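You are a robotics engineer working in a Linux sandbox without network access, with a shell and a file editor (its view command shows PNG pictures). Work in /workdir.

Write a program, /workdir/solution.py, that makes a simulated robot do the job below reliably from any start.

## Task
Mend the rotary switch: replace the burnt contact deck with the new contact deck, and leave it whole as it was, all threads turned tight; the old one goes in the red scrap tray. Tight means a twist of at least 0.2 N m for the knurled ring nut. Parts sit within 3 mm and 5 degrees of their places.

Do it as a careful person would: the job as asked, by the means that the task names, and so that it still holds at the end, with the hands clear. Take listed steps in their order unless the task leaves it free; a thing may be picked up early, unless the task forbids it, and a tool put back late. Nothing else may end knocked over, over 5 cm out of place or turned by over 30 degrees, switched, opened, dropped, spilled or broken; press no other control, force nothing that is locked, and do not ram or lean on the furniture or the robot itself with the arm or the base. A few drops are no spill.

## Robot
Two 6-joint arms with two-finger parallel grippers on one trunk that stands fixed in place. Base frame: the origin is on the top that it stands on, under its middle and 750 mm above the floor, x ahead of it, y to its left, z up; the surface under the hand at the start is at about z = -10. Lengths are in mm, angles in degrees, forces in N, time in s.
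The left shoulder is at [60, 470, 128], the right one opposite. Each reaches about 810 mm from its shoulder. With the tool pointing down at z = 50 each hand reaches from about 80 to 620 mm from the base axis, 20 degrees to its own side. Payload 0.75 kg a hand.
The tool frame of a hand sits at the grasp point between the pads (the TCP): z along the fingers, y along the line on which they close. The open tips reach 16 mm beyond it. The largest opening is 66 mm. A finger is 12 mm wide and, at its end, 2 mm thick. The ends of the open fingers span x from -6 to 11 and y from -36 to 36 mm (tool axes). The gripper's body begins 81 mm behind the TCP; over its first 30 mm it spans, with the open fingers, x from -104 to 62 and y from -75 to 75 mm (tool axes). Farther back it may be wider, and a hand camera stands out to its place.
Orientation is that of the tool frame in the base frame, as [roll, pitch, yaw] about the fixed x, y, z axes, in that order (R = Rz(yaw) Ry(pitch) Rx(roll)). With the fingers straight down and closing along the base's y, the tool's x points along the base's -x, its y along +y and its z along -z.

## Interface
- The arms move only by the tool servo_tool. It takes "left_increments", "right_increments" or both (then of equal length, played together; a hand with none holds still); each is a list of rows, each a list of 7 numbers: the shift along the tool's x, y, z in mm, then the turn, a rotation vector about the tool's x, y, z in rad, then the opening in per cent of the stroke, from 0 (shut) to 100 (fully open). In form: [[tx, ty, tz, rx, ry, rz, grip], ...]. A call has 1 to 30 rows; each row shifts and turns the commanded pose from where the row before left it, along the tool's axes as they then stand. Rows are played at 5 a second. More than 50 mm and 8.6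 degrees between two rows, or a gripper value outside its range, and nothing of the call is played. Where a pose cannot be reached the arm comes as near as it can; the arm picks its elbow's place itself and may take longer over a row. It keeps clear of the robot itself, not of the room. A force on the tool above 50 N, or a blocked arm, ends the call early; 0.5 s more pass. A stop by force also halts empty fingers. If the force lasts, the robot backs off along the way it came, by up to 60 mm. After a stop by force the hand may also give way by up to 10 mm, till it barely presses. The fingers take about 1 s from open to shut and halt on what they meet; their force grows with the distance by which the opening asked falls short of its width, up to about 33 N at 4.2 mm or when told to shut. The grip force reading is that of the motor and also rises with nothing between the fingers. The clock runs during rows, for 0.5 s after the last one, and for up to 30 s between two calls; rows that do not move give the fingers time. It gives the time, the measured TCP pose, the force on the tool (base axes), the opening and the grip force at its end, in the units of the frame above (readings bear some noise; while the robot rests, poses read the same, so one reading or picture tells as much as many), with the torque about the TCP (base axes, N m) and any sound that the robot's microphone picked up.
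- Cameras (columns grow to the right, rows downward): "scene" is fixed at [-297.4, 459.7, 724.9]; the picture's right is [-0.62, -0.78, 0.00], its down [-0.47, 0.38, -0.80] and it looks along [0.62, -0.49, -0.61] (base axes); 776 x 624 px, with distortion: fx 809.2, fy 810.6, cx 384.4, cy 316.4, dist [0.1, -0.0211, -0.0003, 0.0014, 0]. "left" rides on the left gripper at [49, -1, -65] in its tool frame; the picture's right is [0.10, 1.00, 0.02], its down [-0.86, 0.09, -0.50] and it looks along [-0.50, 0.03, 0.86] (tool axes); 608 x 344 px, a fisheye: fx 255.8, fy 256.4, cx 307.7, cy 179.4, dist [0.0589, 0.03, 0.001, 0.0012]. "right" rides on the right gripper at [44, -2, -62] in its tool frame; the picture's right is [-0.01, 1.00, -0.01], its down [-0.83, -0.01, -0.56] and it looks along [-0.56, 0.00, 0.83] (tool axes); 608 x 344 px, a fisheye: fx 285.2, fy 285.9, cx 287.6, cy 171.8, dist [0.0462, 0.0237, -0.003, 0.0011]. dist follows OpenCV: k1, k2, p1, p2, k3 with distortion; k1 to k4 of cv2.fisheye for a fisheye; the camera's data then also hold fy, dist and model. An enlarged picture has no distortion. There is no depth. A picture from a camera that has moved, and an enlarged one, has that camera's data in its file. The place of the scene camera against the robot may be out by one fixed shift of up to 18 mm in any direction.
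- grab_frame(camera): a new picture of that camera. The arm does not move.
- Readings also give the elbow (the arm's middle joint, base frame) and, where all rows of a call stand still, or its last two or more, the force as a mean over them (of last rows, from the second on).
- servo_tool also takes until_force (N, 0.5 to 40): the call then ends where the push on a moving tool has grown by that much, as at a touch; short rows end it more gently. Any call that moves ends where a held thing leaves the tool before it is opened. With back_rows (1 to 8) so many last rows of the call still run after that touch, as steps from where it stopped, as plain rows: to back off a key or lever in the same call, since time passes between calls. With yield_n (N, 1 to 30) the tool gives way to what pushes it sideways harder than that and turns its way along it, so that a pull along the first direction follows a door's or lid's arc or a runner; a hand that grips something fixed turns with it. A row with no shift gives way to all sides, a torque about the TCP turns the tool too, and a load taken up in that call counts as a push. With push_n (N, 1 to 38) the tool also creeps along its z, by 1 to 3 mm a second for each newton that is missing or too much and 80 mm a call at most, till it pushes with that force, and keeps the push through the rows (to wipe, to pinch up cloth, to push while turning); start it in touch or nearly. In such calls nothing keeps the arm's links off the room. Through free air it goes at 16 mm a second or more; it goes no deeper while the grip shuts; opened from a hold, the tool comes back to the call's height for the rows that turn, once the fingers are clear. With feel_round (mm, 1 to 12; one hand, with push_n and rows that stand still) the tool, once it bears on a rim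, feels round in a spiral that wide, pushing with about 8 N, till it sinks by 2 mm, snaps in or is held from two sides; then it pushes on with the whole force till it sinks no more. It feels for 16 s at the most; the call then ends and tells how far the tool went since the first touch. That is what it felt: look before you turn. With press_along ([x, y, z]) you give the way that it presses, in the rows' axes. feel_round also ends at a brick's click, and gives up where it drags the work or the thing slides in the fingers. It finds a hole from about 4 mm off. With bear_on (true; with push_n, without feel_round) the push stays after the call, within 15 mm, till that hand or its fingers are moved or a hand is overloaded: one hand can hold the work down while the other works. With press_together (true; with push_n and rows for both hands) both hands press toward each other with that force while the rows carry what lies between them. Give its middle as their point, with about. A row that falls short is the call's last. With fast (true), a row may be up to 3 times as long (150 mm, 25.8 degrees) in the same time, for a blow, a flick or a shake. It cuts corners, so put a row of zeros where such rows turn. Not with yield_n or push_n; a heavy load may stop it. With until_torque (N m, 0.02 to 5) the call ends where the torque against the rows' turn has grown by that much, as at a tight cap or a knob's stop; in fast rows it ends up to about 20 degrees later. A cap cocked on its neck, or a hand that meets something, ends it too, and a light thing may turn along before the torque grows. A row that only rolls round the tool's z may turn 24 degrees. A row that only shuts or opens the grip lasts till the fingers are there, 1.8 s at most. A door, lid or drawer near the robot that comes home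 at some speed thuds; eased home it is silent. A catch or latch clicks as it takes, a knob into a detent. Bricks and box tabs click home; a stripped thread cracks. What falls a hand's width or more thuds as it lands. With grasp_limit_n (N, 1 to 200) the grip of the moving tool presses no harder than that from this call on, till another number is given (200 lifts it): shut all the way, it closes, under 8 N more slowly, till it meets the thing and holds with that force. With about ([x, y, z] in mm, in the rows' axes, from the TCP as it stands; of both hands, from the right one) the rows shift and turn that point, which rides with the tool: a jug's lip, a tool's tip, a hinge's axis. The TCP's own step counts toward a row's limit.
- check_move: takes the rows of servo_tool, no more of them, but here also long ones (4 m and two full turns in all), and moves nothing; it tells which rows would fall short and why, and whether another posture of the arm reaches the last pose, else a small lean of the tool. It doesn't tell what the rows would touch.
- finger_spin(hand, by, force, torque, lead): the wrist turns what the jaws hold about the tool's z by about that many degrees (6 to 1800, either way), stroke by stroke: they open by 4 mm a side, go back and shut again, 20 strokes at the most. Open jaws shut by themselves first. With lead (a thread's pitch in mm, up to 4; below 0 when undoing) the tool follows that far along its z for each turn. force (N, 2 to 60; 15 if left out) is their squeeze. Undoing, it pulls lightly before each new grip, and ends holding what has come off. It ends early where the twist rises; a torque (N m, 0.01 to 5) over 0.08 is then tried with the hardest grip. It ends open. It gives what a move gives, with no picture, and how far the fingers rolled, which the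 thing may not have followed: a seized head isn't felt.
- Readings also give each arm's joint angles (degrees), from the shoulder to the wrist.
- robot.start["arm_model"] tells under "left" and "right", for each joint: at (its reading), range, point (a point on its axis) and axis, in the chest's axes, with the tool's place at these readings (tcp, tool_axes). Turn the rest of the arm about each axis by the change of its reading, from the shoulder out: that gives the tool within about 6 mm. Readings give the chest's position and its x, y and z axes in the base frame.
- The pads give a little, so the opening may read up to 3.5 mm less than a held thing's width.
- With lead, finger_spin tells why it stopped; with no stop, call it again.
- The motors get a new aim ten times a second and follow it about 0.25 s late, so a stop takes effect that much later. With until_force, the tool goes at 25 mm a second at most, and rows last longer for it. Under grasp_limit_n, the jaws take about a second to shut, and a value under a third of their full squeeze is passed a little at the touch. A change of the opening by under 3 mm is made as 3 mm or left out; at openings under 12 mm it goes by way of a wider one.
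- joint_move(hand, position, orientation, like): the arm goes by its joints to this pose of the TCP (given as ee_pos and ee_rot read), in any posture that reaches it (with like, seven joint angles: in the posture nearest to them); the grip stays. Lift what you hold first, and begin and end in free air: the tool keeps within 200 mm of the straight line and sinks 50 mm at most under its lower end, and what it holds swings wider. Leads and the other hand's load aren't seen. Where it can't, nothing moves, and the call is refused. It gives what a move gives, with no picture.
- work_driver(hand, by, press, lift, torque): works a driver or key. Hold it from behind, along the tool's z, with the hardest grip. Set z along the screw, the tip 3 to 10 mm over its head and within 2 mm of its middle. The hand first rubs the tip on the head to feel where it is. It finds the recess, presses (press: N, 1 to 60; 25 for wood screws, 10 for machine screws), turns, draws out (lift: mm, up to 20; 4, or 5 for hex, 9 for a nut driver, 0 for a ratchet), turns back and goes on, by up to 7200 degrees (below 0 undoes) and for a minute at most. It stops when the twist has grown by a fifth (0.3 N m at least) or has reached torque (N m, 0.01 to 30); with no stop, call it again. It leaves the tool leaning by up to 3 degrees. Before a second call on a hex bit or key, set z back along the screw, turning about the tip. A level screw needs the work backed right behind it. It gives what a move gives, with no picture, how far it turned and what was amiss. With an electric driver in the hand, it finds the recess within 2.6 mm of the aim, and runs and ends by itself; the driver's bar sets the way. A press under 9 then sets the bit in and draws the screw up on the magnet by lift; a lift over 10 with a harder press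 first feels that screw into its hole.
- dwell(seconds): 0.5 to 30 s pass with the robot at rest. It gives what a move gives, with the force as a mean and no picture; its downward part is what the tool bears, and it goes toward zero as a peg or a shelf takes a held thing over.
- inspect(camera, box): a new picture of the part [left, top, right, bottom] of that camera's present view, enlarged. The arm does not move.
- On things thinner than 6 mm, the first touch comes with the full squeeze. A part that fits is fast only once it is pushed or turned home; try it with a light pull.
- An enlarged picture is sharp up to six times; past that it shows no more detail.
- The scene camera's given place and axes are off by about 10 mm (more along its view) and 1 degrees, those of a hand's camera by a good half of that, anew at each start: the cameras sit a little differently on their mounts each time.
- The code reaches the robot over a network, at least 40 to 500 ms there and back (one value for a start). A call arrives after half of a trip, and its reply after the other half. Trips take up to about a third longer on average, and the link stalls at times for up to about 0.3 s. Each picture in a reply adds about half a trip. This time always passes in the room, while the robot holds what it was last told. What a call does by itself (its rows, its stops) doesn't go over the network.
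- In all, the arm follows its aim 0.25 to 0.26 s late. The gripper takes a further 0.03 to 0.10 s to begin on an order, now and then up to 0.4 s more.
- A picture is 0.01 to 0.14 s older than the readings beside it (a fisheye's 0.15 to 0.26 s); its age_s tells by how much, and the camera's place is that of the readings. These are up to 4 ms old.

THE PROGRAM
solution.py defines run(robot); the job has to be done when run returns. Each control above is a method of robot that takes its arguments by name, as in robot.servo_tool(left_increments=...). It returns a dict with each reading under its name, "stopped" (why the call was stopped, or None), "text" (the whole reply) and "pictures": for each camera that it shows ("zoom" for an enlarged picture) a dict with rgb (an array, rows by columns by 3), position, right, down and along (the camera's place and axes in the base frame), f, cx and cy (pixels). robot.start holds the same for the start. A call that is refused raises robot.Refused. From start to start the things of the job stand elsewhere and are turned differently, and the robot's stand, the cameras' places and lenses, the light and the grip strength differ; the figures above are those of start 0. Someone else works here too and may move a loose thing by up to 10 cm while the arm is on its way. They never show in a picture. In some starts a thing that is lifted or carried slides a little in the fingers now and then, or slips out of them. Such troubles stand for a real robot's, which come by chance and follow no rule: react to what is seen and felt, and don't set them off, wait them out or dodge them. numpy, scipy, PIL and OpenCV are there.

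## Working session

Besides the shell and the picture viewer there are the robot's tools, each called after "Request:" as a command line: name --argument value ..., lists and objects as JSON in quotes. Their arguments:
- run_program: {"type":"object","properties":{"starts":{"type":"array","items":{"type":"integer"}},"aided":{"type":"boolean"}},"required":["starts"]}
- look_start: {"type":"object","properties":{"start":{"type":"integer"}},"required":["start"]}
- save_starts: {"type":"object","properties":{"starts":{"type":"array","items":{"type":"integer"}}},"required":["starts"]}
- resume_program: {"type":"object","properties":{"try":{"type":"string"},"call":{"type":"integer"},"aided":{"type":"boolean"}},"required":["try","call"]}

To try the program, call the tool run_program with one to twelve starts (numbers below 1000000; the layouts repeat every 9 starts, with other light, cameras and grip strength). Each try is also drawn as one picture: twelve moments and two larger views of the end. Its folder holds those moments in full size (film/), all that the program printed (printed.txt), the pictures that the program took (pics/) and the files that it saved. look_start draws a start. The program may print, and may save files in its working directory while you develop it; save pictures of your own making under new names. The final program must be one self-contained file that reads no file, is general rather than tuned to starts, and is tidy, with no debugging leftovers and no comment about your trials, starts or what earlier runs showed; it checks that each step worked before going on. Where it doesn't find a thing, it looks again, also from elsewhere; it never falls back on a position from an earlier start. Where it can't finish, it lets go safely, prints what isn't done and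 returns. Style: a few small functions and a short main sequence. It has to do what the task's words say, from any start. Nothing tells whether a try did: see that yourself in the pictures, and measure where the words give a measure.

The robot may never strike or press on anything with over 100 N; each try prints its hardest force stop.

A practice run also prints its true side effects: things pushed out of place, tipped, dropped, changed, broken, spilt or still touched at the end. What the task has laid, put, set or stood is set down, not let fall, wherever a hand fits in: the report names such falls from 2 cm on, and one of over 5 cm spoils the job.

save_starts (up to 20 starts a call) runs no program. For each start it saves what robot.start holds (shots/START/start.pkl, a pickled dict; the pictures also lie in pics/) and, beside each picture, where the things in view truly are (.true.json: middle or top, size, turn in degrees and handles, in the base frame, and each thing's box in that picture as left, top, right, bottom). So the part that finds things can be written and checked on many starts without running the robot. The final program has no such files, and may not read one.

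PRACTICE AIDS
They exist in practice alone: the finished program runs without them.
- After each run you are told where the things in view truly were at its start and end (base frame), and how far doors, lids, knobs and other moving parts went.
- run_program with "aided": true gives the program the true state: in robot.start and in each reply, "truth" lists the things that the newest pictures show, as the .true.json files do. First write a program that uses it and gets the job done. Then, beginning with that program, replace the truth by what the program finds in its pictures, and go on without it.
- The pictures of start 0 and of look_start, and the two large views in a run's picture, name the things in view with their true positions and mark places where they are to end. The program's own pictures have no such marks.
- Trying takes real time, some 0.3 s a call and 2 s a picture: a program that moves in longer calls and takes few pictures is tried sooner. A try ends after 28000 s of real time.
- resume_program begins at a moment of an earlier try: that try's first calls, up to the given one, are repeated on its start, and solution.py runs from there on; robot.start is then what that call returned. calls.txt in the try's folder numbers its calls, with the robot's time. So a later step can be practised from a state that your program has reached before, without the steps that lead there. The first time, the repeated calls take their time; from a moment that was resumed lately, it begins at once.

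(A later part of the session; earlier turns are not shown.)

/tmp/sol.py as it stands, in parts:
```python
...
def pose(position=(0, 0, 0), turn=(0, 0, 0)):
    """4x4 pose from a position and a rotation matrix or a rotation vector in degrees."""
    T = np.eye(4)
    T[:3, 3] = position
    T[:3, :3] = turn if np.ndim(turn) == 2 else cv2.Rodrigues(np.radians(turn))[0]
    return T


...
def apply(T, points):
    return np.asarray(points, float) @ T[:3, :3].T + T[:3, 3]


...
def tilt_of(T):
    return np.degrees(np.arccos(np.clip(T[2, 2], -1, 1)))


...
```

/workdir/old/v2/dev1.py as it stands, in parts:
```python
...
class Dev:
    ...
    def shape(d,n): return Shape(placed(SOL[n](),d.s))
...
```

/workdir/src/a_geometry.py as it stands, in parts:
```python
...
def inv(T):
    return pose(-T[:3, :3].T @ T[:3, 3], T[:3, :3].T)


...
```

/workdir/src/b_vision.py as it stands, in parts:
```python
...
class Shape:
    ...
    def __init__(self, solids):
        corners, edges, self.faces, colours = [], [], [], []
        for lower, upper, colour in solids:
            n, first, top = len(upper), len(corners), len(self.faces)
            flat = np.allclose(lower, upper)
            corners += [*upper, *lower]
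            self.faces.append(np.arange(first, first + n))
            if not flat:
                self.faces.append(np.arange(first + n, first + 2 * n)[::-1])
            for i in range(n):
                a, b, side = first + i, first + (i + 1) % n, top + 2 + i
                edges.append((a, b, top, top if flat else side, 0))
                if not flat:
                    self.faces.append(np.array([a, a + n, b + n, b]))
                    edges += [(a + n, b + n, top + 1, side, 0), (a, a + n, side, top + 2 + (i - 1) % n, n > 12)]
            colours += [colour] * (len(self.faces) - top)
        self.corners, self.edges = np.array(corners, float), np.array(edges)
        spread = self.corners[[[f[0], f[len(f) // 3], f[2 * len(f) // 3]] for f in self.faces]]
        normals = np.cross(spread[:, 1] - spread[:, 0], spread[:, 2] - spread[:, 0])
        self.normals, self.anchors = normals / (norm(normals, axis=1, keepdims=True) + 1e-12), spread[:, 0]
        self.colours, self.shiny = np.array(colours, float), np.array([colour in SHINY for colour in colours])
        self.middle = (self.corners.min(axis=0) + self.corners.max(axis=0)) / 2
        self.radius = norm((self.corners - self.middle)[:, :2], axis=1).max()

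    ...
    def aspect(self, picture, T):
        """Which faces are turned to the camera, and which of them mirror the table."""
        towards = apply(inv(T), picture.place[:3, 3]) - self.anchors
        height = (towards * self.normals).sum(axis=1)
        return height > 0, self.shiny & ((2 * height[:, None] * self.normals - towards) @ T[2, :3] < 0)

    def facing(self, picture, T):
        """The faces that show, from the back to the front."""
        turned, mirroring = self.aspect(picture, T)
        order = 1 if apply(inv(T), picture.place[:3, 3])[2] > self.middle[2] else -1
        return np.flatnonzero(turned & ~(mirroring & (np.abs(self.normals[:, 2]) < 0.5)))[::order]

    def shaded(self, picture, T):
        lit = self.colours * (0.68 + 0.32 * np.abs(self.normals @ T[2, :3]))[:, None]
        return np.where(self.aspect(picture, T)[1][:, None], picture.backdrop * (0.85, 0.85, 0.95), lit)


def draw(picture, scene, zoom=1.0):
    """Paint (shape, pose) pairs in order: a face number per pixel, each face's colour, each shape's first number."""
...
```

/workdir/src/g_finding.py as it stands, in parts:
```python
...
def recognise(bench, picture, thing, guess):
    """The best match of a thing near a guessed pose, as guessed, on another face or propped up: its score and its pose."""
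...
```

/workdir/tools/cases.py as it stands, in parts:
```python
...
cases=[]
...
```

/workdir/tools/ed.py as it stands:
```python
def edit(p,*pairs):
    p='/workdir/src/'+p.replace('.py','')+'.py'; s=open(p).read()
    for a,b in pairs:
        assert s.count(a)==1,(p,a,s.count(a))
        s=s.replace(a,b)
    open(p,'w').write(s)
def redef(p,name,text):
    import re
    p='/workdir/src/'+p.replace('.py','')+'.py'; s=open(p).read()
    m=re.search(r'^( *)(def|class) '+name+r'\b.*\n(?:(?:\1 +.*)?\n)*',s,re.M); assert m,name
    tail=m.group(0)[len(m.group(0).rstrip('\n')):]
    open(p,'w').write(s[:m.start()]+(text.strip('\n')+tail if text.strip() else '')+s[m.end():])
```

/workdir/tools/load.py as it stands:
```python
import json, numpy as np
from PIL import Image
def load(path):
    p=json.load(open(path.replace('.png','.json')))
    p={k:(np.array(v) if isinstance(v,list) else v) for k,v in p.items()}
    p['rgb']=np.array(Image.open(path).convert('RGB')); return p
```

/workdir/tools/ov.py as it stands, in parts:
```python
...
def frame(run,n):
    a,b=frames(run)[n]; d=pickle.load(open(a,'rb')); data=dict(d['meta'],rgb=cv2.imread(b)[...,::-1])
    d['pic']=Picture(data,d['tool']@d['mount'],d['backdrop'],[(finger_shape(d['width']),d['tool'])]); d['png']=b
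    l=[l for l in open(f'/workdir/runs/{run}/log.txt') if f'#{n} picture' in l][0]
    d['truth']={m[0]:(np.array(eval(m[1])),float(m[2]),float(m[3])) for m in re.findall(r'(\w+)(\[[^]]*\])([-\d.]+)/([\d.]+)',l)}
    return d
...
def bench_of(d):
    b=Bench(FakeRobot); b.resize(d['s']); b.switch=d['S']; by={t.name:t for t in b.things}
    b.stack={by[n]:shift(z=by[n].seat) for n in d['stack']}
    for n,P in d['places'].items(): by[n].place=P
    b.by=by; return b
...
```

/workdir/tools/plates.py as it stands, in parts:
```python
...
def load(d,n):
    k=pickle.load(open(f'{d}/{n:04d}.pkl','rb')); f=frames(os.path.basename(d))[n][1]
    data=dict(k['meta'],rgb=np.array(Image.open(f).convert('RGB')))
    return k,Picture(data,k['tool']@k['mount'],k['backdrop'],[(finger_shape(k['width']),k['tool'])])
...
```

```bash
cd /workdir; cat /tmp/t7.py; cat tools/ed.py; cat tools/dev_resume.py tools/resume_body.py tools/dev_drop.py tools/dev_202.py; cat src/devtools.py; cat tools/build.py
```

```text
import sys,os; os.environ['OMP_NUM_THREADS']=os.environ['OPENBLAS_NUM_THREADS']='1'; sys.path.insert(0,'/workdir/tools')
from ov import *
import g_finding; g_finding.log=lambda *a:None
cv2.setNumThreads(1)
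C=[c for c in pickle.load(open('/tmp/cases.pkl','rb')) if c['name']=='ring nut' and 80<c['truth'][2]<100 and (c['spot'] is None or norm((c['spot']-c['truth'][0])[:2])<25)]
def variant(k,side):
    def facing(self,picture,T):
        turned,mirroring=self.aspect(picture,T); order=1 if apply(inv(T),picture.place[:3,3])[2]>self.middle[2] else -1
        return np.flatnonzero(turned&~(mirroring&(np.abs(self.normals[:,2])<0.5)&(abs(T[2,2])>0.85)))[::order]
    def shaded(self,picture,T):
        lit=self.colours*(0.68+0.32*np.abs(self.normals@T[2,:3]))[:,None]
        m=np.where(np.abs(self.normals[:,2:])<0.5,side*lit+(1-side)*k*picture.backdrop,np.where(self.colours<100,METAL,k*picture.backdrop))
        return np.where(self.aspect(picture,T)[1][:,None],m,lit)
    Shape.facing,Shape.shaded=facing,shaded
def one(c):
    d=frame(c['run'],c['n']); b=bench_of(d); g=pose(c['spot']) if c['spot'] is not None else b.nut.place
    if norm((g[:3,3]-c['truth'][0])[:2])>35: return None
    s,T=recognise(b,d['pic'],b.nut,g)
    return c['run'][:3]+c['run'][9:]+f"/{c['truth'][1]:.0f}",s,tilt_of(T),np.degrees(np.arctan2(T[1,2],T[0,2]))
if __name__=='__main__':
    from multiprocessing import Pool
    import itertools
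    for v in eval(sys.argv[1]):
        if v: variant(*v)
        with Pool(2) as p: R=[r for r in p.map(one,C[::int(sys.argv[2])]) if r]
        print(v,'mean',round(np.mean([r[1] for r in R]),2),'upright ok',sum(abs(r[2]-90)<6 for r in R),'/',len(R))
        for k,g in itertools.groupby(R,lambda r:r[0]): print('  ',k,' '.join(f'{100*s:.0f}:{t:.0f}@{a:.0f}' for _,s,t,a in g),flush=True)
def edit(p,*pairs):
    p='/workdir/src/'+p.replace('.py','')+'.py'; s=open(p).read()
    for a,b in pairs:
        assert s.count(a)==1,(p,a,s.count(a))
        s=s.replace(a,b)
    open(p,'w').write(s)
def redef(p,name,text):
    import re
    p='/workdir/src/'+p.replace('.py','')+'.py'; s=open(p).read()
    m=re.search(r'^( *)(def|class) '+name+r'\b.*\n(?:(?:\1 +.*)?\n)*',s,re.M); assert m,name
    tail=m.group(0)[len(m.group(0).rstrip('\n')):]
    open(p,'w').write(s[:m.start()]+(text.strip('\n')+tail if text.strip() else '')+s[m.end():])
"""solution.py stub for resume_program: finds the state_N.bin whose call has robot.start's time, and goes on from that STEP."""
import sys,glob,re; sys.path.insert(0,'/workdir/src')
import devtools
from i_job import *
def run(robot):
    t=robot.start['time']; found=None
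    for f in sorted(glob.glob('/workdir/runs/*/state_*.bin')):
        d,n=f.split('/')[-2],int(f.split('_')[-1][:-4])
        try: lines=[l for l in open(f'/workdir/runs/{d}/calls.txt') if re.match(rf'\s*{n}\D',l)]
        except FileNotFoundError: continue
        if lines and re.search(rf'\b{t:.1f}\b',lines[0][:40]): found=found or (d,n)
    d,n=found; print('resuming',d,n)
    bench=devtools.restore(robot,d,n)
    last=0; step=None
    for l in open(f'/workdir/runs/{d}/log.txt'):
        if l.startswith('      #'): last=int(l.split()[0][1:])
        if last>n: break
        if l.startswith('STEP'): step=l.strip()[5:]
    steps = [(take_off, bench.knob), (take_off, bench.nut), (take_off, bench.plate), (scrap, bench.burnt),
             (put_on, bench.deck), (put_on, bench.plate), (screw_on, bench.nut), (put_on, bench.knob)]
    i=[f'{s.__name__} {p.name}' for s,p in steps].index(step)
    exec(open('/workdir/tools/resume_body.py').read())
recover(bench); persist(bench,*steps[i]); persist(bench,stand_down)
import sys; sys.path.insert(0,'/workdir/src')
import i_job, devtools, numpy as np
def run(robot):
    devtools.DROP.update(p=0.10,left=4,rng=np.random.default_rng(int(abs(sum(robot.start['left_ee_pos']))*100)+0),parts=None)
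    i_job.run(robot)
import sys; sys.path.insert(0,'/workdir/src')
import devtools
from i_job import *
def run(robot):
    bench=devtools.restore(robot,'061_start202',563); devtools.STATE['n']=665
    for a in bench.arms: a.note(robot.start); a.command=a.reading
    arm=bench.worker; nut=bench.nut; arm.opening=0
    arm.load,arm.span,arm.grip,nut.place=nut,27,inv(nut.grasp(90)),None
    recover(bench)
    for _ in range(3):
        try: return put_on(bench,nut,slack=THREAD)
        except Setback as s: print(s); log('SETBACK',s); recover(bench)
import pickle, numpy as np
np.set_printoptions(precision=2,suppress=True,linewidth=250)
STATE=dict(n=0,t=0,bench=None)
import os
OUT=open('log.txt','a',buffering=1) if os.path.exists('solution.py') and os.getcwd()!='/workdir' else None
def log(*w): print(*[round(float(x),2) if isinstance(x,(float,np.floating)) else x for x in w],file=OUT)
def keep(arm,data):
    b=STATE['bench']; meta={k:v for k,v in data.items() if k!='rgb'}
    d=dict(meta=meta,tool=arm.tool,mount=arm.mount,reading=arm.reading,width=arm.width,backdrop=arm.view.backdrop,side=arm.side,load=arm.load and arm.load.name,grip=getattr(arm,'grip',None))
    if b is not None: d.update(S=b.switch,s=b.scale,stack=[p.name for p in b.stack],places={p.name:p.place for p in b.things})
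    pickle.dump(d,open(f"{STATE['n']:04d}.pkl",'wb'))
DROP=dict(p=0,left=0,rng=None,parts=None)
MOVE=dict(p=0,rng=None)
def misplace(bench,part):
    if part in bench.stack or not MOVE['p'] or MOVE['rng'].random()>MOVE['p']: return
    a,r=MOVE['rng'].uniform(0,6.283),MOVE['rng'].uniform(40,100); P=part.place.copy(); P[:2,3]+=(r*np.cos(a),r*np.sin(a))
    if np.linalg.norm((P-bench.switch)[:2,3])<110 or np.linalg.norm(P[:2,3])<140 or bench.beyond[tuple(np.round((P[:2,3]-(-60,-520))/4).astype(int))]>-60: return
    part.place=P; log('DEV misplace',part.name,r)
def sabotage(k):
    b=STATE['bench']
    if not DROP['left'] or b is None: return
    side='right' if 'right_increments' in k else 'left'; arm=b.arms[side=='right']; rows=k[side+'_increments']
    if arm.load is None or arm.load in b.stack or arm.opening>0 or (DROP['parts'] and arm.load.name not in DROP['parts']): return
    way=sum(np.linalg.norm(r[:3]) for r in rows)
    if way>15 and DROP['rng'].random()<DROP['p']:
        i=DROP['rng'].integers(len(rows)); DROP['left']-=1; log('DEV drop',arm.load.name,i,len(rows))
        for r in rows[i:]: r[6]=min(100,(arm.span+9)/0.66)
        if len(rows)<30: rows.append([0,0,0,0,0,0,rows[-1][6]])
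class Log:
    def __init__(s,r): s.r=r; s.start=r.start; s.Refused=r.Refused
    def __getattr__(s,name):
        if name.startswith('__'): raise AttributeError(name)
        def call(**k):
            if name=='servo_tool': sabotage(k)
            r=getattr(s.r,name)(**k); STATE['n']+=1; n=STATE['n']
            if name=='servo_tool':
                a='right' if 'right_increments' in k else 'left'
                extra=[l for l in r['text'].split('\n') if not l.startswith(('left_','right_','left joints','right joints','chest','time')) and 'so far' not in l[:40]]
                log(f"      #{n} {a[0]} t{r['time']} n{len(k[a+'_increments'])}",r[a+'_ee_pos'],r[a+'_ee_rot'],'F',r[a+'_force'],'M',r[a+'_wrist_torque'],'w',r[a+'_grip_width'],*extra)
            elif name in('inspect','grab_frame'):
                log(f'      #{n} picture',*[f"{t['name'].split()[-1][:4] if 'burnt' not in t['name'] else 'burnt'}{t['centre']}{t['yaw']}/{t.get('tilt')}" for t in r.get('truth',[]) if isinstance(t,dict) and 'centre' in t and 'leaf' not in t['name']])
            return r
        return call
import sys
def trace(arm,poses,stopped):
    f=sys._getframe(2)
    with open('trace.bin','ab') as o: pickle.dump(dict(n=STATE['n'],side=arm.side,poses=np.array(poses),reading=arm.reading,joints=arm.joints,force=arm.force,stopped=stopped,load=arm.load and arm.load.name,by=f.f_code.co_name,by2=f.f_back.f_code.co_name,by3=f.f_back.f_back.f_code.co_name,width=arm.width),o)

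def save(bench):
    robots=[a.robot for a in bench.arms]
    for a in bench.arms: a.robot=None; a.view.soft=a.view.soft[:1,:1]
    pickle.dump(bench,open(f"state_{STATE['n']}.bin",'wb'))
    for a,r in zip(bench.arms,robots): a.robot=r
def restore(robot,run,n):
    bench=pickle.load(open(f'/workdir/runs/{run}/state_{n}.bin','rb')); robot=Log(robot); STATE.update(n=n,bench=bench)
    for a in bench.arms: a.robot=robot; a.sound=getattr(a,"sound","")
    import f_bench
    class R: start=pickle.load(open('/workdir/shots/0/start.pkl','rb'))
    fresh=f_bench.Bench(R); fresh.resize(bench.scale/fresh.scale)
    for old,new in zip([bench.body,*bench.things],[fresh.body,*fresh.things]):
        old.__dict__.update({k:v for k,v in new.__dict__.items() if k not in('place','lost_at','fallen')})
    bench.map_table(bench.bare)
    return bench
"""Concatenate src/*.py into one self-contained solution.py (no logging)."""
import ast, re, sys
parts=['a_geometry','b_vision','c_parts','d_search','e_arm','f_bench','g_job']
import os
parts=[p for p in sorted(x[:-3] for x in os.listdir('/workdir/src') if re.match(r'[a-z]_\w+\.py$',x))]
out=[]
for p in parts:
    text=open(f'/workdir/src/{p}.py').read()
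    lines=text.split('\n')
    drop=set()
    for node in ast.walk(ast.parse(text)):
        if isinstance(node,ast.Expr) and isinstance(node.value,ast.Call) and getattr(node.value.func,'id','')=='log':
            drop|=set(range(node.lineno-1,node.end_lineno))
    keep=[l for i,l in enumerate(lines) if i not in drop and '# DEV' not in l and not re.match(r'from [a-z]_\w+ import \*',l)]
    out.append('\n'.join(keep).strip('\n'))
text='\n\n\n'.join(out)+'\n'
text=re.sub(r'\n{4,}','\n\n\n',text)
compile(text,'solution.py','exec')
dest=sys.argv[1] if len(sys.argv)>1 else '/workdir/solution.py'
open(dest,'w').write(text)
print(len(text.split('\n')),'lines; longest',max(map(len,text.split('\n'))))
```

```bash
cd /workdir/tools; python - <<'EOF'
from ed import *
redef('b_vision','facing','''
    def facing(self, picture, T):
        """The faces that show, from the back to the front. A standing wall that mirrors the table can't be told from it."""
        turned, mirroring = self.aspect(picture, T)
        order = 1 if apply(inv(T), picture.place[:3, 3])[2] > self.middle[2] else -1
        return np.flatnonzero(turned & ~(mirroring & self.walls & (abs(T[2, 2]) > 0.85)))[::order]
''')
redef('b_vision','shaded','''
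    def shaded(self, picture, T):
        lit, table = self.colours * (0.68 + 0.32 * np.abs(self.normals @ T[2, :3]))[:, None], 0.6 * picture.backdrop
        mirror = np.where(self.walls[:, None], 0.45 * lit + 0.55 * table, np.where(self.colours == BORE, METAL, table))
        return np.where(self.aspect(picture, T)[1][:, None], mirror, lit)
''')
edit('b_vision',("        self.middle = (self.corners.min","        self.walls = np.abs(self.normals[:, 2]) < 0.5\n        self.middle = (self.corners.min"))
EOF
cd /workdir; sed -n 68,105p src/b_vision.py; time python /tmp/t7.py "[None]" 1
```

```text
            for i in range(n):
                a, b, side = first + i, first + (i + 1) % n, top + 2 + i
                edges.append((a, b, top, top if flat else side, 0))
                if not flat:
                    self.faces.append(np.array([a, a + n, b + n, b]))
                    edges += [(a + n, b + n, top + 1, side, 0), (a, a + n, side, top + 2 + (i - 1) % n, n > 12)]
            colours += [colour] * (len(self.faces) - top)
        self.corners, self.edges = np.array(corners, float), np.array(edges)
        spread = self.corners[[[f[0], f[len(f) // 3], f[2 * len(f) // 3]] for f in self.faces]]
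        normals = np.cross(spread[:, 1] - spread[:, 0], spread[:, 2] - spread[:, 0])
        self.normals, self.anchors = normals / (norm(normals, axis=1, keepdims=True) + 1e-12), spread[:, 0]
        self.colours, self.shiny = np.array(colours, float), np.array([colour in SHINY for colour in colours])
        self.walls = np.abs(self.normals[:, 2]) < 0.5
        self.middle = (self.corners.min(axis=0) + self.corners.max(axis=0)) / 2
        self.radius = norm((self.corners - self.middle)[:, :2], axis=1).max()

    def outline(self):
        """Points every few mm along all edges."""
        points = np.concatenate([np.linspace(a, b, int(norm(b - a) / 4) + 2) for a, b in self.corners[self.edges[:, :2]]])
        return points[np.unique(points // 4, axis=0, return_index=True)[1]]

    def grounded(self, T):
        """The pose T, raised or lowered until the shape touches the table."""
        return shift(z=-apply(T, self.corners)[:, 2].min()) @ T

    def aspect(self, picture, T):
        """Which faces are turned to the camera, and which of them mirror the table."""
        towards = apply(inv(T), picture.place[:3, 3]) - self.anchors
        height = (towards * self.normals).sum(axis=1)
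        return height > 0, self.shiny & ((2 * height[:, None] * self.normals - towards) @ T[2, :3] < 0)

    def facing(self, picture, T):
        """The faces that show, from the back to the front. A standing wall that mirrors the table can't be told from it."""
        turned, mirroring = self.aspect(picture, T)
        order = 1 if apply(inv(T), picture.place[:3, 3])[2] > self.middle[2] else -1
        return np.flatnonzero(turned & ~(mirroring & self.walls & (abs(T[2, 2]) > 0.85)))[::order]

    def shaded(self, picture, T):
None mean 0.68 upright ok 40 / 46
   04045/-15 62:89@75 66:89@75
   048119/-77 65:91@-166 56:94@-167 70:92@-168 62:91@-167 57:91@-166 65:92@-168 63:91@-167 61:91@-167
   057147/43 59:85@-48 62:86@-47
   064229/102 73:89@13 72:92@14 69:89@15 48:87@15
   066229/102 68:89@15 51:89@16 67:90@14 70:88@12 69:90@15 67:90@14 74:90@13 69:89@-164 66:90@14 74:90@13 72:90@13 67:89@16 70:90@13 69:90@-165 69:90@-166 73:89@13 77:81@16 69:89@-166 69:90@13 68:99@-163 73:81@16 71:90@13 67:90@-165 78:82@16 76:89@13 72:89@13 71:100@-163 76:82@13 77:89@13 75:89@13
real	3m12.797s
user	5m11.166s
sys	0m18.108s
```

```bash
cd /workdir; cat tools/cases.py; ls /tmp/*.py; cat tools/ov.py | head -60; python - <<'EOF'
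import pickle,collections
C=pickle.load(open('/tmp/cases.pkl','rb'))
print(len(C)); print(C[0]); print(collections.Counter((c['name'],c['spot'] is None) for c in C))
EOF
```

```text
"""Collects the stored recognise() situations that are not the plain upright close look -> /tmp/cases.pkl"""
import sys; sys.path.insert(0,'/workdir/tools')
from ov import *
KEY={'ring nut':'nut','knob':'knob','scale plate':'plat','new deck':'deck','burnt deck':'burnt'}
cases=[]
for f in sorted(glob.glob('/workdir/runs/*/log.txt')):
    run=f.split('/')[-2]
    if int(run[:3])<38: continue
    n=None; lead=None; fresh=False; truth={}; done=set()
    for l in open(f,errors='replace'):
        if l.startswith('lead'):
            m=re.match(r'lead (.*?) \[(.*?)\]',l); lead=(m[1],np.array(m[2].split(),float))
        elif l.startswith(('pick','STEP','put_down')): lead=None
        elif ' picture' in l and l.startswith('      #'):
            n=int(l.split()[0][1:]); truth={m[0]:(np.array(eval(m[1])),float(m[2]),float(m[3])) for m in re.findall(r'(\w+)(\[[^]]*\])([-\d.]+)/([\d.]+)',l)}
        elif l.startswith('  seen') and 'more' not in l:
            m=re.match(r'  seen (\D+?) (-?[\d.]+|-inf) ',l); name=m[1]
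            if name not in KEY or KEY[name] not in truth or (lead and lead[0]!=name): continue
            cases.append(dict(run=run,n=n,name=name,spot=lead and lead[1],truth=truth[KEY[name]],old=float(m[2])))
pickle.dump(cases,open('/tmp/cases.pkl','wb'))
from collections import Counter
print(sorted(Counter((c['name'],'search' if c['spot'] is not None else 'look',int(round(c['truth'][2]/45)*45)) for c in cases).items()))
/tmp/ba0.py
/tmp/ba1.py
/tmp/ba2.py
/tmp/ba3.py
/tmp/bm.py
/tmp/c.py
/tmp/e.py
/tmp/e1.py
/tmp/e2.py
/tmp/e3.py
/tmp/e4.py
/tmp/e5.py
/tmp/k.py
/tmp/map.py
/tmp/n.py
/tmp/nut2.py
/tmp/nutc.py
/tmp/nutv.py
/tmp/p.py
/tmp/rel.py
/tmp/sc.py
/tmp/sol.py
/tmp/t.py
/tmp/t1.py
/tmp/t2.py
/tmp/t3.py
/tmp/t4.py
/tmp/t5.py
/tmp/t6.py
/tmp/t7.py
/tmp/t8.py
/tmp/t9.py
/tmp/tr.py
/tmp/v.py
import sys; sys.path[:0]=['/workdir/src','/workdir/tools']
from d_search import *
from load import load
import pickle,glob,time
np.set_printoptions(precision=2,suppress=True,linewidth=200)
def overlay(pic,items,k=1):
    im=cv2.resize(pic.soft.astype(np.uint8),None,fx=k,fy=k,interpolation=cv2.INTER_CUBIC)
    for i,(sh,T) in enumerate(items):
        e,al,px,n,st=visible_edges(pic,sh,T,items[:i],items[i+1:])
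        if not len(e): continue
        o,c=seek_steps(pic,px,n,st,3)
        for p,oo,cc in zip(px,o,c):
            cv2.circle(im,tuple(np.round(((p+.5)*k-.5)*16).astype(int).tolist()),14,(0,255,0) if abs(oo)<1.3 and cc>.3 else (255,0,255),-1,shift=4)
    return im
def sheet(ims,cols,path,w=None):
    if w: ims=[cv2.resize(i,(w,int(i.shape[0]*w/i.shape[1])),interpolation=cv2.INTER_AREA) for i in ims]
    H=max(i.shape[0] for i in ims); W=max(i.shape[1] for i in ims)
    out=np.zeros((H*((len(ims)+cols-1)//cols),W*cols,3),np.uint8)
    for k,i in enumerate(ims): out[k//cols*H:k//cols*H+i.shape[0],k%cols*W:k%cols*W+i.shape[1]]=i
    cv2.imwrite(path,out[...,::-1])
from i_job import *
import re
def frames(run):
    pk=sorted(glob.glob(f'/workdir/runs/{run}/[0-9]*.pkl')); pn=sorted([f for f in glob.glob(f'/workdir/runs/{run}/pics/*.png') if '/000_' not in f and 'scene' not in f],key=lambda f:int(f.split('/')[-1].split('_')[0]))
    return {int(a[-8:-4]):(a,b) for a,b in zip(pk,pn[-len(pk):])}
def frame(run,n):
    a,b=frames(run)[n]; d=pickle.load(open(a,'rb')); data=dict(d['meta'],rgb=cv2.imread(b)[...,::-1])
    d['pic']=Picture(data,d['tool']@d['mount'],d['backdrop'],[(finger_shape(d['width']),d['tool'])]); d['png']=b
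    l=[l for l in open(f'/workdir/runs/{run}/log.txt') if f'#{n} picture' in l][0]
    d['truth']={m[0]:(np.array(eval(m[1])),float(m[2]),float(m[3])) for m in re.findall(r'(\w+)(\[[^]]*\])([-\d.]+)/([\d.]+)',l)}
    return d
class FakeRobot: start=pickle.load(open('/workdir/shots/0/start.pkl','rb'))
def bench_of(d):
    b=Bench(FakeRobot); b.resize(d['s']); b.switch=d['S']; by={t.name:t for t in b.things}
    b.stack={by[n]:shift(z=by[n].seat) for n in d['stack']}
    for n,P in d['places'].items(): by[n].place=P
    b.by=by; return b
def crop(im,pic,P,k,r):
    c=((pic.project(np.array(P,float))+.5)*k).astype(int); im=np.pad(im,((r,r),(r,r),(0,0))); return im[c[1]:c[1]+2*r,c[0]:c[0]+2*r]
1937
{'run': '038_start52', 'n': 352, 'name': 'burnt deck', 'spot': None, 'truth': (array([ 357., -234.,    8.]), 154.0, 0.0), 'old': 0.86}
Counter({('new deck', True): 354, ('burnt deck', True): 324, ('ring nut', True): 316, ('scale plate', True): 303, ('knob', True): 237, ('burnt deck', False): 139, ('new deck', False): 108, ('ring nut', False): 105, ('scale plate', False): 34, ('knob', False): 17})
```

```bash
cd /workdir; cat > /tmp/t10.py <<'EOF'
import sys,os; os.environ['OMP_NUM_THREADS']=os.environ['OPENBLAS_NUM_THREADS']='1'; sys.path.insert(0,'/workdir/tools')
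from ov import *
import g_finding; g_finding.log=lambda *a:None
cv2.setNumThreads(1)
A=[c for c in pickle.load(open('/tmp/cases.pkl','rb')) if c['name']=='ring nut']
C=[c for c in A if c['spot'] is not None]+[c for c in A if c['spot'] is None and not 80<c['truth'][2]<100][::8]
def one(c):
    d=frame(c['run'],c['n']); b=bench_of(d); g=pose(c['spot']) if c['spot'] is not None else b.nut.place
    s,T=recognise(b,d['pic'],b.nut,g)
    return c['run'],c['n'],s,tilt_of(T),c['truth'][2],norm((g[:3,3]-c['truth'][0])[:2]),norm((apply(T,b.nut.shape.middle)-c['truth'][0])[:2])
if __name__=='__main__':
    from multiprocessing import Pool
    with Pool(2) as p: R=p.map(one,C,1)
    pickle.dump(R,open('/tmp/t10.pkl','wb'))
    print('right:',' '.join(f'{r[2]:.2f}({r[3]:.0f}/{r[4]:.0f})' for r in sorted((r for r in R if r[6]<22),key=lambda r:r[2])))
    print('wrong:',' '.join(f'{r[0]}:{r[1]}={r[2]:.2f}({r[3]:.0f},d{r[5]:.0f})' for r in sorted((r for r in R if r[6]>=22),key=lambda r:-r[2])[:14]))
EOF
time timeout 570 python /tmp/t10.py
```

```text
real	9m30.010s
user	0m0.286s
sys	0m0.047s
```

```bash
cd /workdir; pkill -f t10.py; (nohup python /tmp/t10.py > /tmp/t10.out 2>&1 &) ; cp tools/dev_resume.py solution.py
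```

```text
(no output)
```

Request:
resume_program --try "064_start229" --call 797 --aided true

```text
start 229: the program ran to its end; ended at 1675 s after 269 calls; force stops 0; side effects: none; picture: runs/068_start229/film.png
truly, at the start (base frame, mm): new contact deck middle [176.0, -25.0, 2.0], turned -53.0 degrees; scale plate middle [240.0, 93.0, 66.0], turned -76.0 degrees; knurled ring nut middle [240.0, 93.0, 77.0], turned 163.0 degrees; pointer knob middle [240.0, 94.0, 97.0], turned -76.0 degrees; burnt contact deck middle [240.0, 93.0, 54.0], turned -76.0 degrees; red scrap tray top [369.0, -160.0, -2.0], turned -91.0 degrees; switch leaflet middle [440.0, 226.0, 132.0], turned -71.0 degrees; red scrap tray middle [369.0, -160.0, 5.0], turned -91.0 degrees
truly, at the end (base frame, mm): new contact deck middle [239.0, 93.0, 54.0], turned -76.0 degrees; scale plate middle [239.0, 93.0, 66.0], turned -77.0 degrees; knurled ring nut middle [240.0, 93.0, 76.0], turned 104.0 degrees; pointer knob middle [239.0, 238.0, 8.0], turned -135.0 degrees; burnt contact deck middle [367.0, -169.0, 6.0], turned 177.0 degrees; red scrap tray top [369.0, -160.0, -2.0], turned -91.0 degrees; switch leaflet middle [440.0, 226.0, 132.0], turned -71.0 degrees; red scrap tray middle [369.0, -160.0, 5.0], turned -91.0 degrees
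resuming 064_start229 797
The ring nut took a twist of 0.50 N m.
```

```bash
cd /workdir; cat /tmp/t10.out; pgrep -f t10.py; ls runs | tail -3; cat runs/068_start229/printed.txt; head -c 300 solution.py
```

```text
23184
23194
23195
066_start229
067_start231
068_start229
resuming 064_start229 797
The ring nut took a twist of 0.50 N m.
"""solution.py stub for resume_program: finds the state_N.bin whose call has robot.start's time, and goes on from that STEP."""
import sys,glob,re; sys.path.insert(0,'/workdir/src')
import devtools
from i_job import *
def run(robot):
    t=robot.start['time']; found=None
    for f in sorted(glob.glo
```

```bash
cd /workdir; cat /tmp/t10.out; pgrep -f t10.py; cp tools/dev_202.py solution.py
```

```text
right: 0.45(92/53) 0.65(92/90) 0.66(90/90) 0.67(20/180) 0.67(90/90) 0.67(89/90) 0.67(90/90) 0.67(1/0) 0.67(90/90) 0.68(99/90) 0.69(89/90) 0.69(90/90) 0.69(90/90) 0.69(89/90) 0.69(90/90) 0.69(1/0) 0.70(92/90) 0.70(0/0) 0.71(100/90) 0.71(180/180) 0.72(90/90) 0.72(53/53) 0.72(1/0) 0.72(0/0) 0.72(0/0) 0.72(0/0) 0.73(81/90) 0.73(0/0) 0.73(1/0) 0.74(51/53) 0.74(0/0) 0.75(3/0) 0.76(1/0) 0.76(82/90) 0.76(1/0) 0.76(0/0) 0.77(0/0) 0.77(81/90) 0.77(0/0) 0.77(0/0) 0.77(1/0) 0.77(0/0) 0.77(0/0) 0.78(0/0) 0.78(82/90) 0.78(0/0) 0.79(1/0) 0.79(0/0) 0.79(178/180) 0.79(0/0) 0.79(178/180) 0.79(0/0) 0.80(1/0) 0.80(0/0) 0.80(176/180) 0.80(0/0) 0.80(177/180) 0.80(0/0) 0.80(0/0) 0.80(0/0) 0.80(178/180) 0.81(0/0) 0.81(0/164) 0.81(0/0) 0.81(1/0) 0.82(177/180) 0.82(0/0) 0.83(0/0) 0.84(3/0) 0.84(0/0) 0.84(0/0) 0.84(1/0) 0.85(0/0) 0.85(0/0) 0.85(179/180) 0.86(0/0) 0.86(0/0) 0.88(1/0)
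wrong: 064_start228:590=0.55(43,d251) 064_start228:1002=0.53(49,d200) 065_start228:638=0.53(50,d200) 064_start228:830=0.51(90,d193) 064_start228:974=0.50(70,d239) 064_start228:638=0.49(89,d193) 064_start228:757=0.48(90,d193) 065_start228:646=0.47(74,d211) 064_start228:770=0.47(115,d192) 064_start228:778=0.46(64,d130) 064_start228:890=0.46(90,d259) 065_start228:732=0.46(122,d148) 065_start228:579=0.45(90,d193) 057_start147:1869=0.45(114,d41)
```

Request:
resume_program --try "060_start202" --call 665 --aided true

```text
start 202: the program ran to its end; ended at 1031 s after 73 calls; force stops 0; side effects: none; picture: runs/069_start202/film.png
truly, at the start (base frame, mm): new contact deck middle [176.0, -25.0, 2.0], turned -53.0 degrees; scale plate middle [240.0, 93.0, 66.0], turned -76.0 degrees; knurled ring nut middle [240.0, 93.0, 77.0], turned 163.0 degrees; pointer knob middle [240.0, 94.0, 97.0], turned -76.0 degrees; burnt contact deck middle [240.0, 93.0, 54.0], turned -76.0 degrees; red scrap tray top [369.0, -160.0, -2.0], turned -91.0 degrees; switch leaflet middle [440.0, 226.0, 132.0], turned -71.0 degrees; red scrap tray middle [369.0, -160.0, 5.0], turned -91.0 degrees
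truly, at the end (base frame, mm): new contact deck middle [239.0, 93.0, 54.0], turned -76.0 degrees; scale plate middle [240.0, 93.0, 66.0], turned -77.0 degrees; knurled ring nut middle [240.0, 93.0, 81.0], turned -127.0 degrees; pointer knob middle [243.0, 246.0, 8.0], turned -103.0 degrees; burnt contact deck middle [368.0, -168.0, 6.0], turned 178.0 degrees; red scrap tray top [369.0, -160.0, -2.0], turned -91.0 degrees; switch leaflet middle [440.0, 226.0, 132.0], turned -71.0 degrees; red scrap tray middle [369.0, -160.0, 5.0], turned -91.0 degrees
```

```bash
cd /workdir; cp tools/dev_drop.py solution.py; mkdir -p old/v11; cp src/*.py old/v11/; python tools/build.py old/v11/solution_built.py
```

```text
1609 lines; longest 130
```

Request:
run_program --starts '[240,241,242,243,244,245,246,247,248]' --aided true

```text
start 240: the program ran to its end; ended at 1690 s after 999 calls; force stops 0; side effects: wr burnt was dropped, not set down; picture: runs/070_start240/film.png
truly, at the start (base frame, mm): new contact deck middle [200.0, -137.0, 4.0], turned -80.0 degrees; scale plate middle [310.0, 11.0, 64.0], turned -101.0 degrees; knurled ring nut middle [310.0, 11.0, 73.0], turned 38.0 degrees; pointer knob middle [311.0, 11.0, 93.0], turned -101.0 degrees; burnt contact deck middle [310.0, 11.0, 52.0], turned -101.0 degrees; red scrap tray top [435.0, -273.0, 0.0], turned -128.0 degrees; switch leaflet middle [477.0, 76.0, 134.0], turned -100.0 degrees; red scrap tray middle [435.0, -273.0, 8.0], turned -128.0 degrees
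truly, at the end (base frame, mm): new contact deck middle [310.0, 11.0, 52.0], turned -102.0 degrees; scale plate middle [311.0, 10.0, 64.0], turned -101.0 degrees; knurled ring nut middle [310.0, 11.0, 73.0], turned -140.0 degrees; pointer knob middle [311.0, 11.0, 93.0], turned -101.0 degrees; burnt contact deck middle [442.0, -288.0, 8.0], turned -48.0 degrees; red scrap tray top [435.0, -273.0, 0.0], turned -128.0 degrees; red scrap tray middle [435.0, -273.0, 8.0], turned -128.0 degrees; switch leaflet middle [477.0, 76.0, 134.0], turned -100.0 degrees
Setback in trying to scrap the burnt deck: the burnt deck has slipped from the fingers.
Setback in trying to scrap the burnt deck: the burnt deck has slipped from the fingers.
Setback in trying to put on the new deck: the new deck has slipped from the fingers.
The ring nut took a twist of 0.47 N m.
The switch is mended.

start 241: the program ran to its end; ended at 1011 s after 736 calls; force stops 0; side effects: none; picture: runs/070_start241/film.png
truly, at the start (base frame, mm): new contact deck middle [119.0, -58.0, 4.0], turned -100.0 degrees; scale plate middle [326.0, 17.0, 65.0], turned -100.0 degrees; knurled ring nut middle [326.0, 17.0, 76.0], turned 168.0 degrees; pointer knob middle [327.0, 17.0, 94.0], turned -100.0 degrees; burnt contact deck middle [326.0, 17.0, 53.0], turned -100.0 degrees; red scrap tray top [364.0, -237.0, 0.0], turned -105.0 degrees; switch leaflet middle [506.0, 65.0, 134.0], turned -98.0 degrees; red scrap tray middle [364.0, -237.0, 8.0], turned -105.0 degrees
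truly, at the end (base frame, mm): new contact deck middle [326.0, 18.0, 53.0], turned -100.0 degrees; scale plate middle [325.0, 18.0, 65.0], turned -100.0 degrees; knurled ring nut middle [326.0, 17.0, 74.0], turned -110.0 degrees; pointer knob middle [327.0, 17.0, 94.0], turned -99.0 degrees; burnt contact deck middle [361.0, -246.0, 8.0], turned 164.0 degrees; red scrap tray top [364.0, -237.0, 0.0], turned -105.0 degrees; red scrap tray middle [364.0, -237.0, 8.0], turned -105.0 degrees; switch leaflet middle [506.0, 65.0, 134.0], turned -98.0 degrees
Setback in trying to put on the scale plate: the scale plate is not where it was.
The ring nut took a twist of 0.50 N m.
The switch is mended.

start 242: the program ran to its end; ended at 1787 s after 1212 calls; force stops 0; side effects: wr burnt was dropped, not set down; picture: runs/070_start242/film.png
truly, at the start (base frame, mm): new contact deck middle [248.0, -45.0, 1.0], turned -114.0 degrees; scale plate middle [292.0, 84.0, 61.0], turned -87.0 degrees; knurled ring nut middle [292.0, 84.0, 72.0], turned -58.0 degrees; pointer knob middle [293.0, 84.0, 90.0], turned -87.0 degrees; burnt contact deck middle [292.0, 84.0, 49.0], turned -87.0 degrees; red scrap tray top [411.0, -163.0, -3.0], turned -88.0 degrees; switch leaflet middle [485.0, 187.0, 122.0], turned -78.0 degrees; red scrap tray middle [411.0, -163.0, 5.0], turned -88.0 degrees
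truly, at the end (base frame, mm): new contact deck middle [292.0, 84.0, 49.0], turned -87.0 degrees; scale plate middle [292.0, 84.0, 61.0], turned -87.0 degrees; knurled ring nut middle [292.0, 84.0, 70.0], turned -36.0 degrees; pointer knob middle [293.0, 84.0, 90.0], turned -89.0 degrees; burnt contact deck middle [413.0, -160.0, 5.0], turned -177.0 degrees; red scrap tray top [411.0, -163.0, -3.0], turned -88.0 degrees; switch leaflet middle [485.0, 187.0, 122.0], turned -78.0 degrees; red scrap tray middle [411.0, -163.0, 5.0], turned -88.0 degrees
Setback in trying to take off the ring nut: the ring nut has slipped from the fingers.
Setback in trying to take off the ring nut: the ring nut has slipped from the fingers.
Setback in trying to take off the scale plate: the scale plate has slipped from the fingers.
Setback in trying to scrap the burnt deck: the burnt deck has slipped from the fingers.
The ring nut took a twist of 0.58 N m.
The switch is mended.

start 243: the program ran to its end; ended at 1297 s after 908 calls; force stops 0; side effects: wr burnt was dropped, not set down; picture: runs/070_start243/film.png
truly, at the start (base frame, mm): new contact deck middle [193.0, -26.0, -2.0], turned -24.0 degrees; scale plate middle [300.0, 106.0, 60.0], turned -82.0 degrees; knurled ring nut middle [300.0, 106.0, 71.0], turned -3.0 degrees; pointer knob middle [301.0, 106.0, 90.0], turned -82.0 degrees; burnt contact deck middle [300.0, 106.0, 48.0], turned -82.0 degrees; red scrap tray top [287.0, -186.0, -6.0], turned -86.0 degrees; switch leaflet middle [494.0, 223.0, 114.0], turned -85.0 degrees; red scrap tray middle [287.0, -186.0, 1.0], turned -86.0 degrees
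truly, at the end (base frame, mm): new contact deck middle [300.0, 106.0, 48.0], turned -82.0 degrees; scale plate middle [300.0, 105.0, 60.0], turned -82.0 degrees; knurled ring nut middle [300.0, 106.0, 69.0], turned 76.0 degrees; pointer knob middle [301.0, 106.0, 90.0], turned -82.0 degrees; burnt contact deck middle [286.0, -186.0, 2.0], turned -177.0 degrees; red scrap tray top [287.0, -186.0, -6.0], turned -86.0 degrees; red scrap tray middle [287.0, -186.0, 1.0], turned -86.0 degrees; switch leaflet middle [494.0, 223.0, 114.0], turned -85.0 degrees
Setback in trying to scrap the burnt deck: the burnt deck has slipped from the fingers.
Setback in trying to scrap the burnt deck: the burnt deck has slipped from the fingers.
Setback in trying to scrap the burnt deck: the burnt deck has slipped from the fingers.
Setback in trying to put on the new deck: the new deck has slipped from the fingers.
The ring nut took a twist of 0.55 N m.
The switch is mended.

start 244: the program ran to its end; ended at 1094 s after 849 calls; force stops 0; side effects: wr burnt was dropped, not set down; picture: runs/070_start244/film.png
truly, at the start (base frame, mm): new contact deck middle [185.0, -53.0, 2.0], turned -48.0 degrees; scale plate middle [296.0, 90.0, 61.0], turned -84.0 degrees; knurled ring nut middle [296.0, 90.0, 72.0], turned -5.0 degrees; pointer knob middle [297.0, 90.0, 90.0], turned -84.0 degrees; burnt contact deck middle [296.0, 90.0, 50.0], turned -84.0 degrees; red scrap tray top [277.0, -198.0, -2.0], turned -100.0 degrees; red scrap tray middle [277.0, -198.0, 6.0], turned -100.0 degrees; switch leaflet middle [552.0, 61.0, 122.0], turned -89.0 degrees
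truly, at the end (base frame, mm): new contact deck middle [295.0, 90.0, 50.0], turned -84.0 degrees; scale plate middle [296.0, 89.0, 61.0], turned -84.0 degrees; knurled ring nut middle [296.0, 90.0, 71.0], turned -35.0 degrees; pointer knob middle [297.0, 90.0, 90.0], turned -84.0 degrees; burnt contact deck middle [278.0, -197.0, 5.0], turned 170.0 degrees; red scrap tray top [280.0, -198.0, -2.0], turned -100.0 degrees; red scrap tray middle [280.0, -198.0, 6.0], turned -100.0 degrees; switch leaflet middle [552.0, 61.0, 122.0], turned -89.0 degrees
Setback in trying to take off the knob: the knob has slipped from the fingers.
Setback in trying to take off the ring nut: the ring nut has slipped from the fingers.
Setback in trying to scrap the burnt deck: the burnt deck has slipped from the fingers.
Setback in trying to put on the new deck: the new deck has slipped from the fingers.
The ring nut took a twist of 0.50 N m.
The switch is mended.

start 245: the program ran to its end; ended at 5641 s after 2665 calls; force stops 0; side effects: none; picture: runs/070_start245/film.png
truly, at the start (base frame, mm): new contact deck middle [242.0, -172.0, -1.0], turned -74.0 degrees; scale plate middle [307.0, -19.0, 60.0], turned -104.0 degrees; knurled ring nut middle [307.0, -19.0, 70.0], turned -162.0 degrees; pointer knob middle [308.0, -19.0, 89.0], turned -104.0 degrees; burnt contact deck middle [307.0, -19.0, 48.0], turned -104.0 degrees; red scrap tray top [246.0, -361.0, -5.0], turned -79.0 degrees; red scrap tray middle [246.0, -361.0, 2.0], turned -79.0 degrees
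truly, at the end (base frame, mm): new contact deck middle [249.0, -149.0, -1.0], turned 59.0 degrees; scale plate middle [156.0, -97.0, -5.0], turned -105.0 degrees; knurled ring nut middle [446.0, -284.0, -4.0], turned 167.0 degrees; pointer knob middle [339.0, -204.0, 4.0], turned -46.0 degrees; burnt contact deck middle [239.0, -359.0, 3.0], turned -169.0 degrees; red scrap tray top [246.0, -361.0, -5.0], turned -79.0 degrees; red scrap tray middle [246.0, -361.0, 2.0], turned -79.0 degrees; switch leaflet middle [533.0, 47.0, 132.0], turned -95.0 degrees
Setback in trying to take off the ring nut: the ring nut has slipped from the fingers.
Setback in trying to scrap the burnt deck: the burnt deck has slipped from the fingers.
Setback in trying to put on the new deck: the new deck has slipped from the fingers.
Setback in trying to put on the new deck: the new deck is not where it was.
Setback in trying to put on the new deck: the new deck calls for another grasp.
Setback in trying to put on the new deck: the new deck calls for another grasp.
Setback in trying to put on the new deck: the new deck has slipped from the fingers.
Setback in trying to put on the new deck: the new deck is not where it was.
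Setback in trying to put on the new deck: the new deck doesn't go onto the spindle.
Setback in trying to put on the new deck: the new deck doesn't go onto the spindle.
Setback in trying to put on the new deck: the new deck doesn't go onto the spindle.
Setback in trying to put on the new deck: the new deck doesn't go onto the spindle.
Stopped: every try to put on the new deck has failed. Still to do: put on the new deck, put on the scale plate, screw on the ring nut, put on the knob.

start 246: the program ran to its end; ended at 1602 s after 1089 calls; force stops 0; side effects: none; picture: runs/070_start246/film.png
truly, at the start (base frame, mm): new contact deck middle [114.0, -14.0, 5.0], turned -70.0 degrees; scale plate middle [305.0, 25.0, 65.0], turned -102.0 degrees; knurled ring nut middle [305.0, 25.0, 75.0], turned 155.0 degrees; pointer knob middle [306.0, 25.0, 94.0], turned -102.0 degrees; burnt contact deck middle [305.0, 25.0, 54.0], turned -102.0 degrees; red scrap tray top [335.0, -136.0, 2.0], turned -99.0 degrees; red scrap tray middle [335.0, -136.0, 10.0], turned -99.0 degrees; switch leaflet middle [592.0, 64.0, 121.0], turned -100.0 degrees
truly, at the end (base frame, mm): new contact deck middle [305.0, 25.0, 54.0], turned -103.0 degrees; scale plate middle [305.0, 24.0, 65.0], turned -102.0 degrees; knurled ring nut middle [305.0, 25.0, 75.0], turned -67.0 degrees; pointer knob middle [306.0, 25.0, 94.0], turned -102.0 degrees; burnt contact deck middle [335.0, -138.0, 9.0], turned 171.0 degrees; red scrap tray top [335.0, -136.0, 2.0], turned -99.0 degrees; red scrap tray middle [335.0, -136.0, 10.0], turned -99.0 degrees; switch leaflet middle [592.0, 64.0, 121.0], turned -100.0 degrees
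Setback in trying to take off the ring nut: the ring nut has slipped from the fingers.
Setback in trying to scrap the burnt deck: the burnt deck doesn't come off.
Setback in trying to put on the new deck: the new deck is not where it was.
Setback in trying to put on the new deck: the new deck has slipped from the fingers.
Setback in trying to put on the new deck: the new deck has slipped from the fingers.
Setback in trying to put on the new deck: the new deck has slipped from the fingers.
Setback in trying to screw on the ring nut: stopped in row 6 (left hand): the held thing left the tool; the commanded pose is now the measured one.
The ring nut took a twist of 0.52 N m.
The switch is mended.

start 247: the program ran to its end; ended at 1378 s after 954 calls; force stops 0; side effects: none; picture: runs/070_start247/film.png
truly, at the start (base frame, mm): new contact deck middle [176.0, -25.0, 2.0], turned -53.0 degrees; scale plate middle [240.0, 93.0, 66.0], turned -76.0 degrees; knurled ring nut middle [240.0, 93.0, 77.0], turned 163.0 degrees; pointer knob middle [240.0, 94.0, 97.0], turned -76.0 degrees; burnt contact deck middle [240.0, 93.0, 54.0], turned -76.0 degrees; red scrap tray top [369.0, -160.0, -2.0], turned -91.0 degrees; switch leaflet middle [440.0, 226.0, 132.0], turned -71.0 degrees; red scrap tray middle [369.0, -160.0, 5.0], turned -91.0 degrees
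truly, at the end (base frame, mm): new contact deck middle [240.0, 94.0, 54.0], turned -77.0 degrees; scale plate middle [240.0, 94.0, 66.0], turned -77.0 degrees; knurled ring nut middle [240.0, 93.0, 76.0], turned 143.0 degrees; pointer knob middle [240.0, 94.0, 97.0], turned -76.0 degrees; burnt contact deck middle [367.0, -169.0, 6.0], turned 178.0 degrees; red scrap tray top [369.0, -160.0, -2.0], turned -91.0 degrees; switch leaflet middle [440.0, 226.0, 132.0], turned -71.0 degrees; red scrap tray middle [369.0, -160.0, 5.0], turned -91.0 degrees
Setback in trying to scrap the burnt deck: the burnt deck has slipped from the fingers.
The ring nut took a twist of 0.42 N m.
Setback in trying to put on the knob: the knob has slipped from the fingers.
The switch is mended.

start 248: the program ran to its end; ended at 1590 s after 1038 calls; force stops 0; side effects: none; picture: runs/070_start248/film.png
truly, at the start (base frame, mm): new contact deck middle [133.0, -4.0, 2.0], turned -87.0 degrees; scale plate middle [298.0, 71.0, 64.0], turned -86.0 degrees; knurled ring nut middle [298.0, 71.0, 75.0], turned -127.0 degrees; pointer knob middle [298.0, 71.0, 94.0], turned -86.0 degrees; burnt contact deck middle [298.0, 71.0, 52.0], turned -86.0 degrees; red scrap tray top [392.0, -260.0, -2.0], turned -68.0 degrees; red scrap tray middle [392.0, -260.0, 5.0], turned -68.0 degrees; switch leaflet middle [498.0, 184.0, 132.0], turned -69.0 degrees
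truly, at the end (base frame, mm): new contact deck middle [297.0, 71.0, 52.0], turned -86.0 degrees; scale plate middle [297.0, 71.0, 64.0], turned -86.0 degrees; knurled ring nut middle [298.0, 71.0, 74.0], turned -40.0 degrees; pointer knob middle [298.0, 71.0, 94.0], turned -86.0 degrees; burnt contact deck middle [384.0, -256.0, 6.0], turned -155.0 degrees; red scrap tray top [392.0, -260.0, -2.0], turned -68.0 degrees; red scrap tray middle [392.0, -260.0, 5.0], turned -68.0 degrees; switch leaflet middle [498.0, 184.0, 132.0], turned -69.0 degrees
Setback in trying to take off the ring nut: the ring nut has slipped from the fingers.
Setback in trying to take off the scale plate: the scale plate has slipped from the fingers.
Setback in trying to put on the new deck: the new deck has slipped from the fingers.
Setback in trying to put on the new deck: the new deck has slipped from the fingers.
The ring nut took a twist of 0.57 N m.
Setback in trying to put on the knob: the knob is not where it was.
The switch is mended.
```

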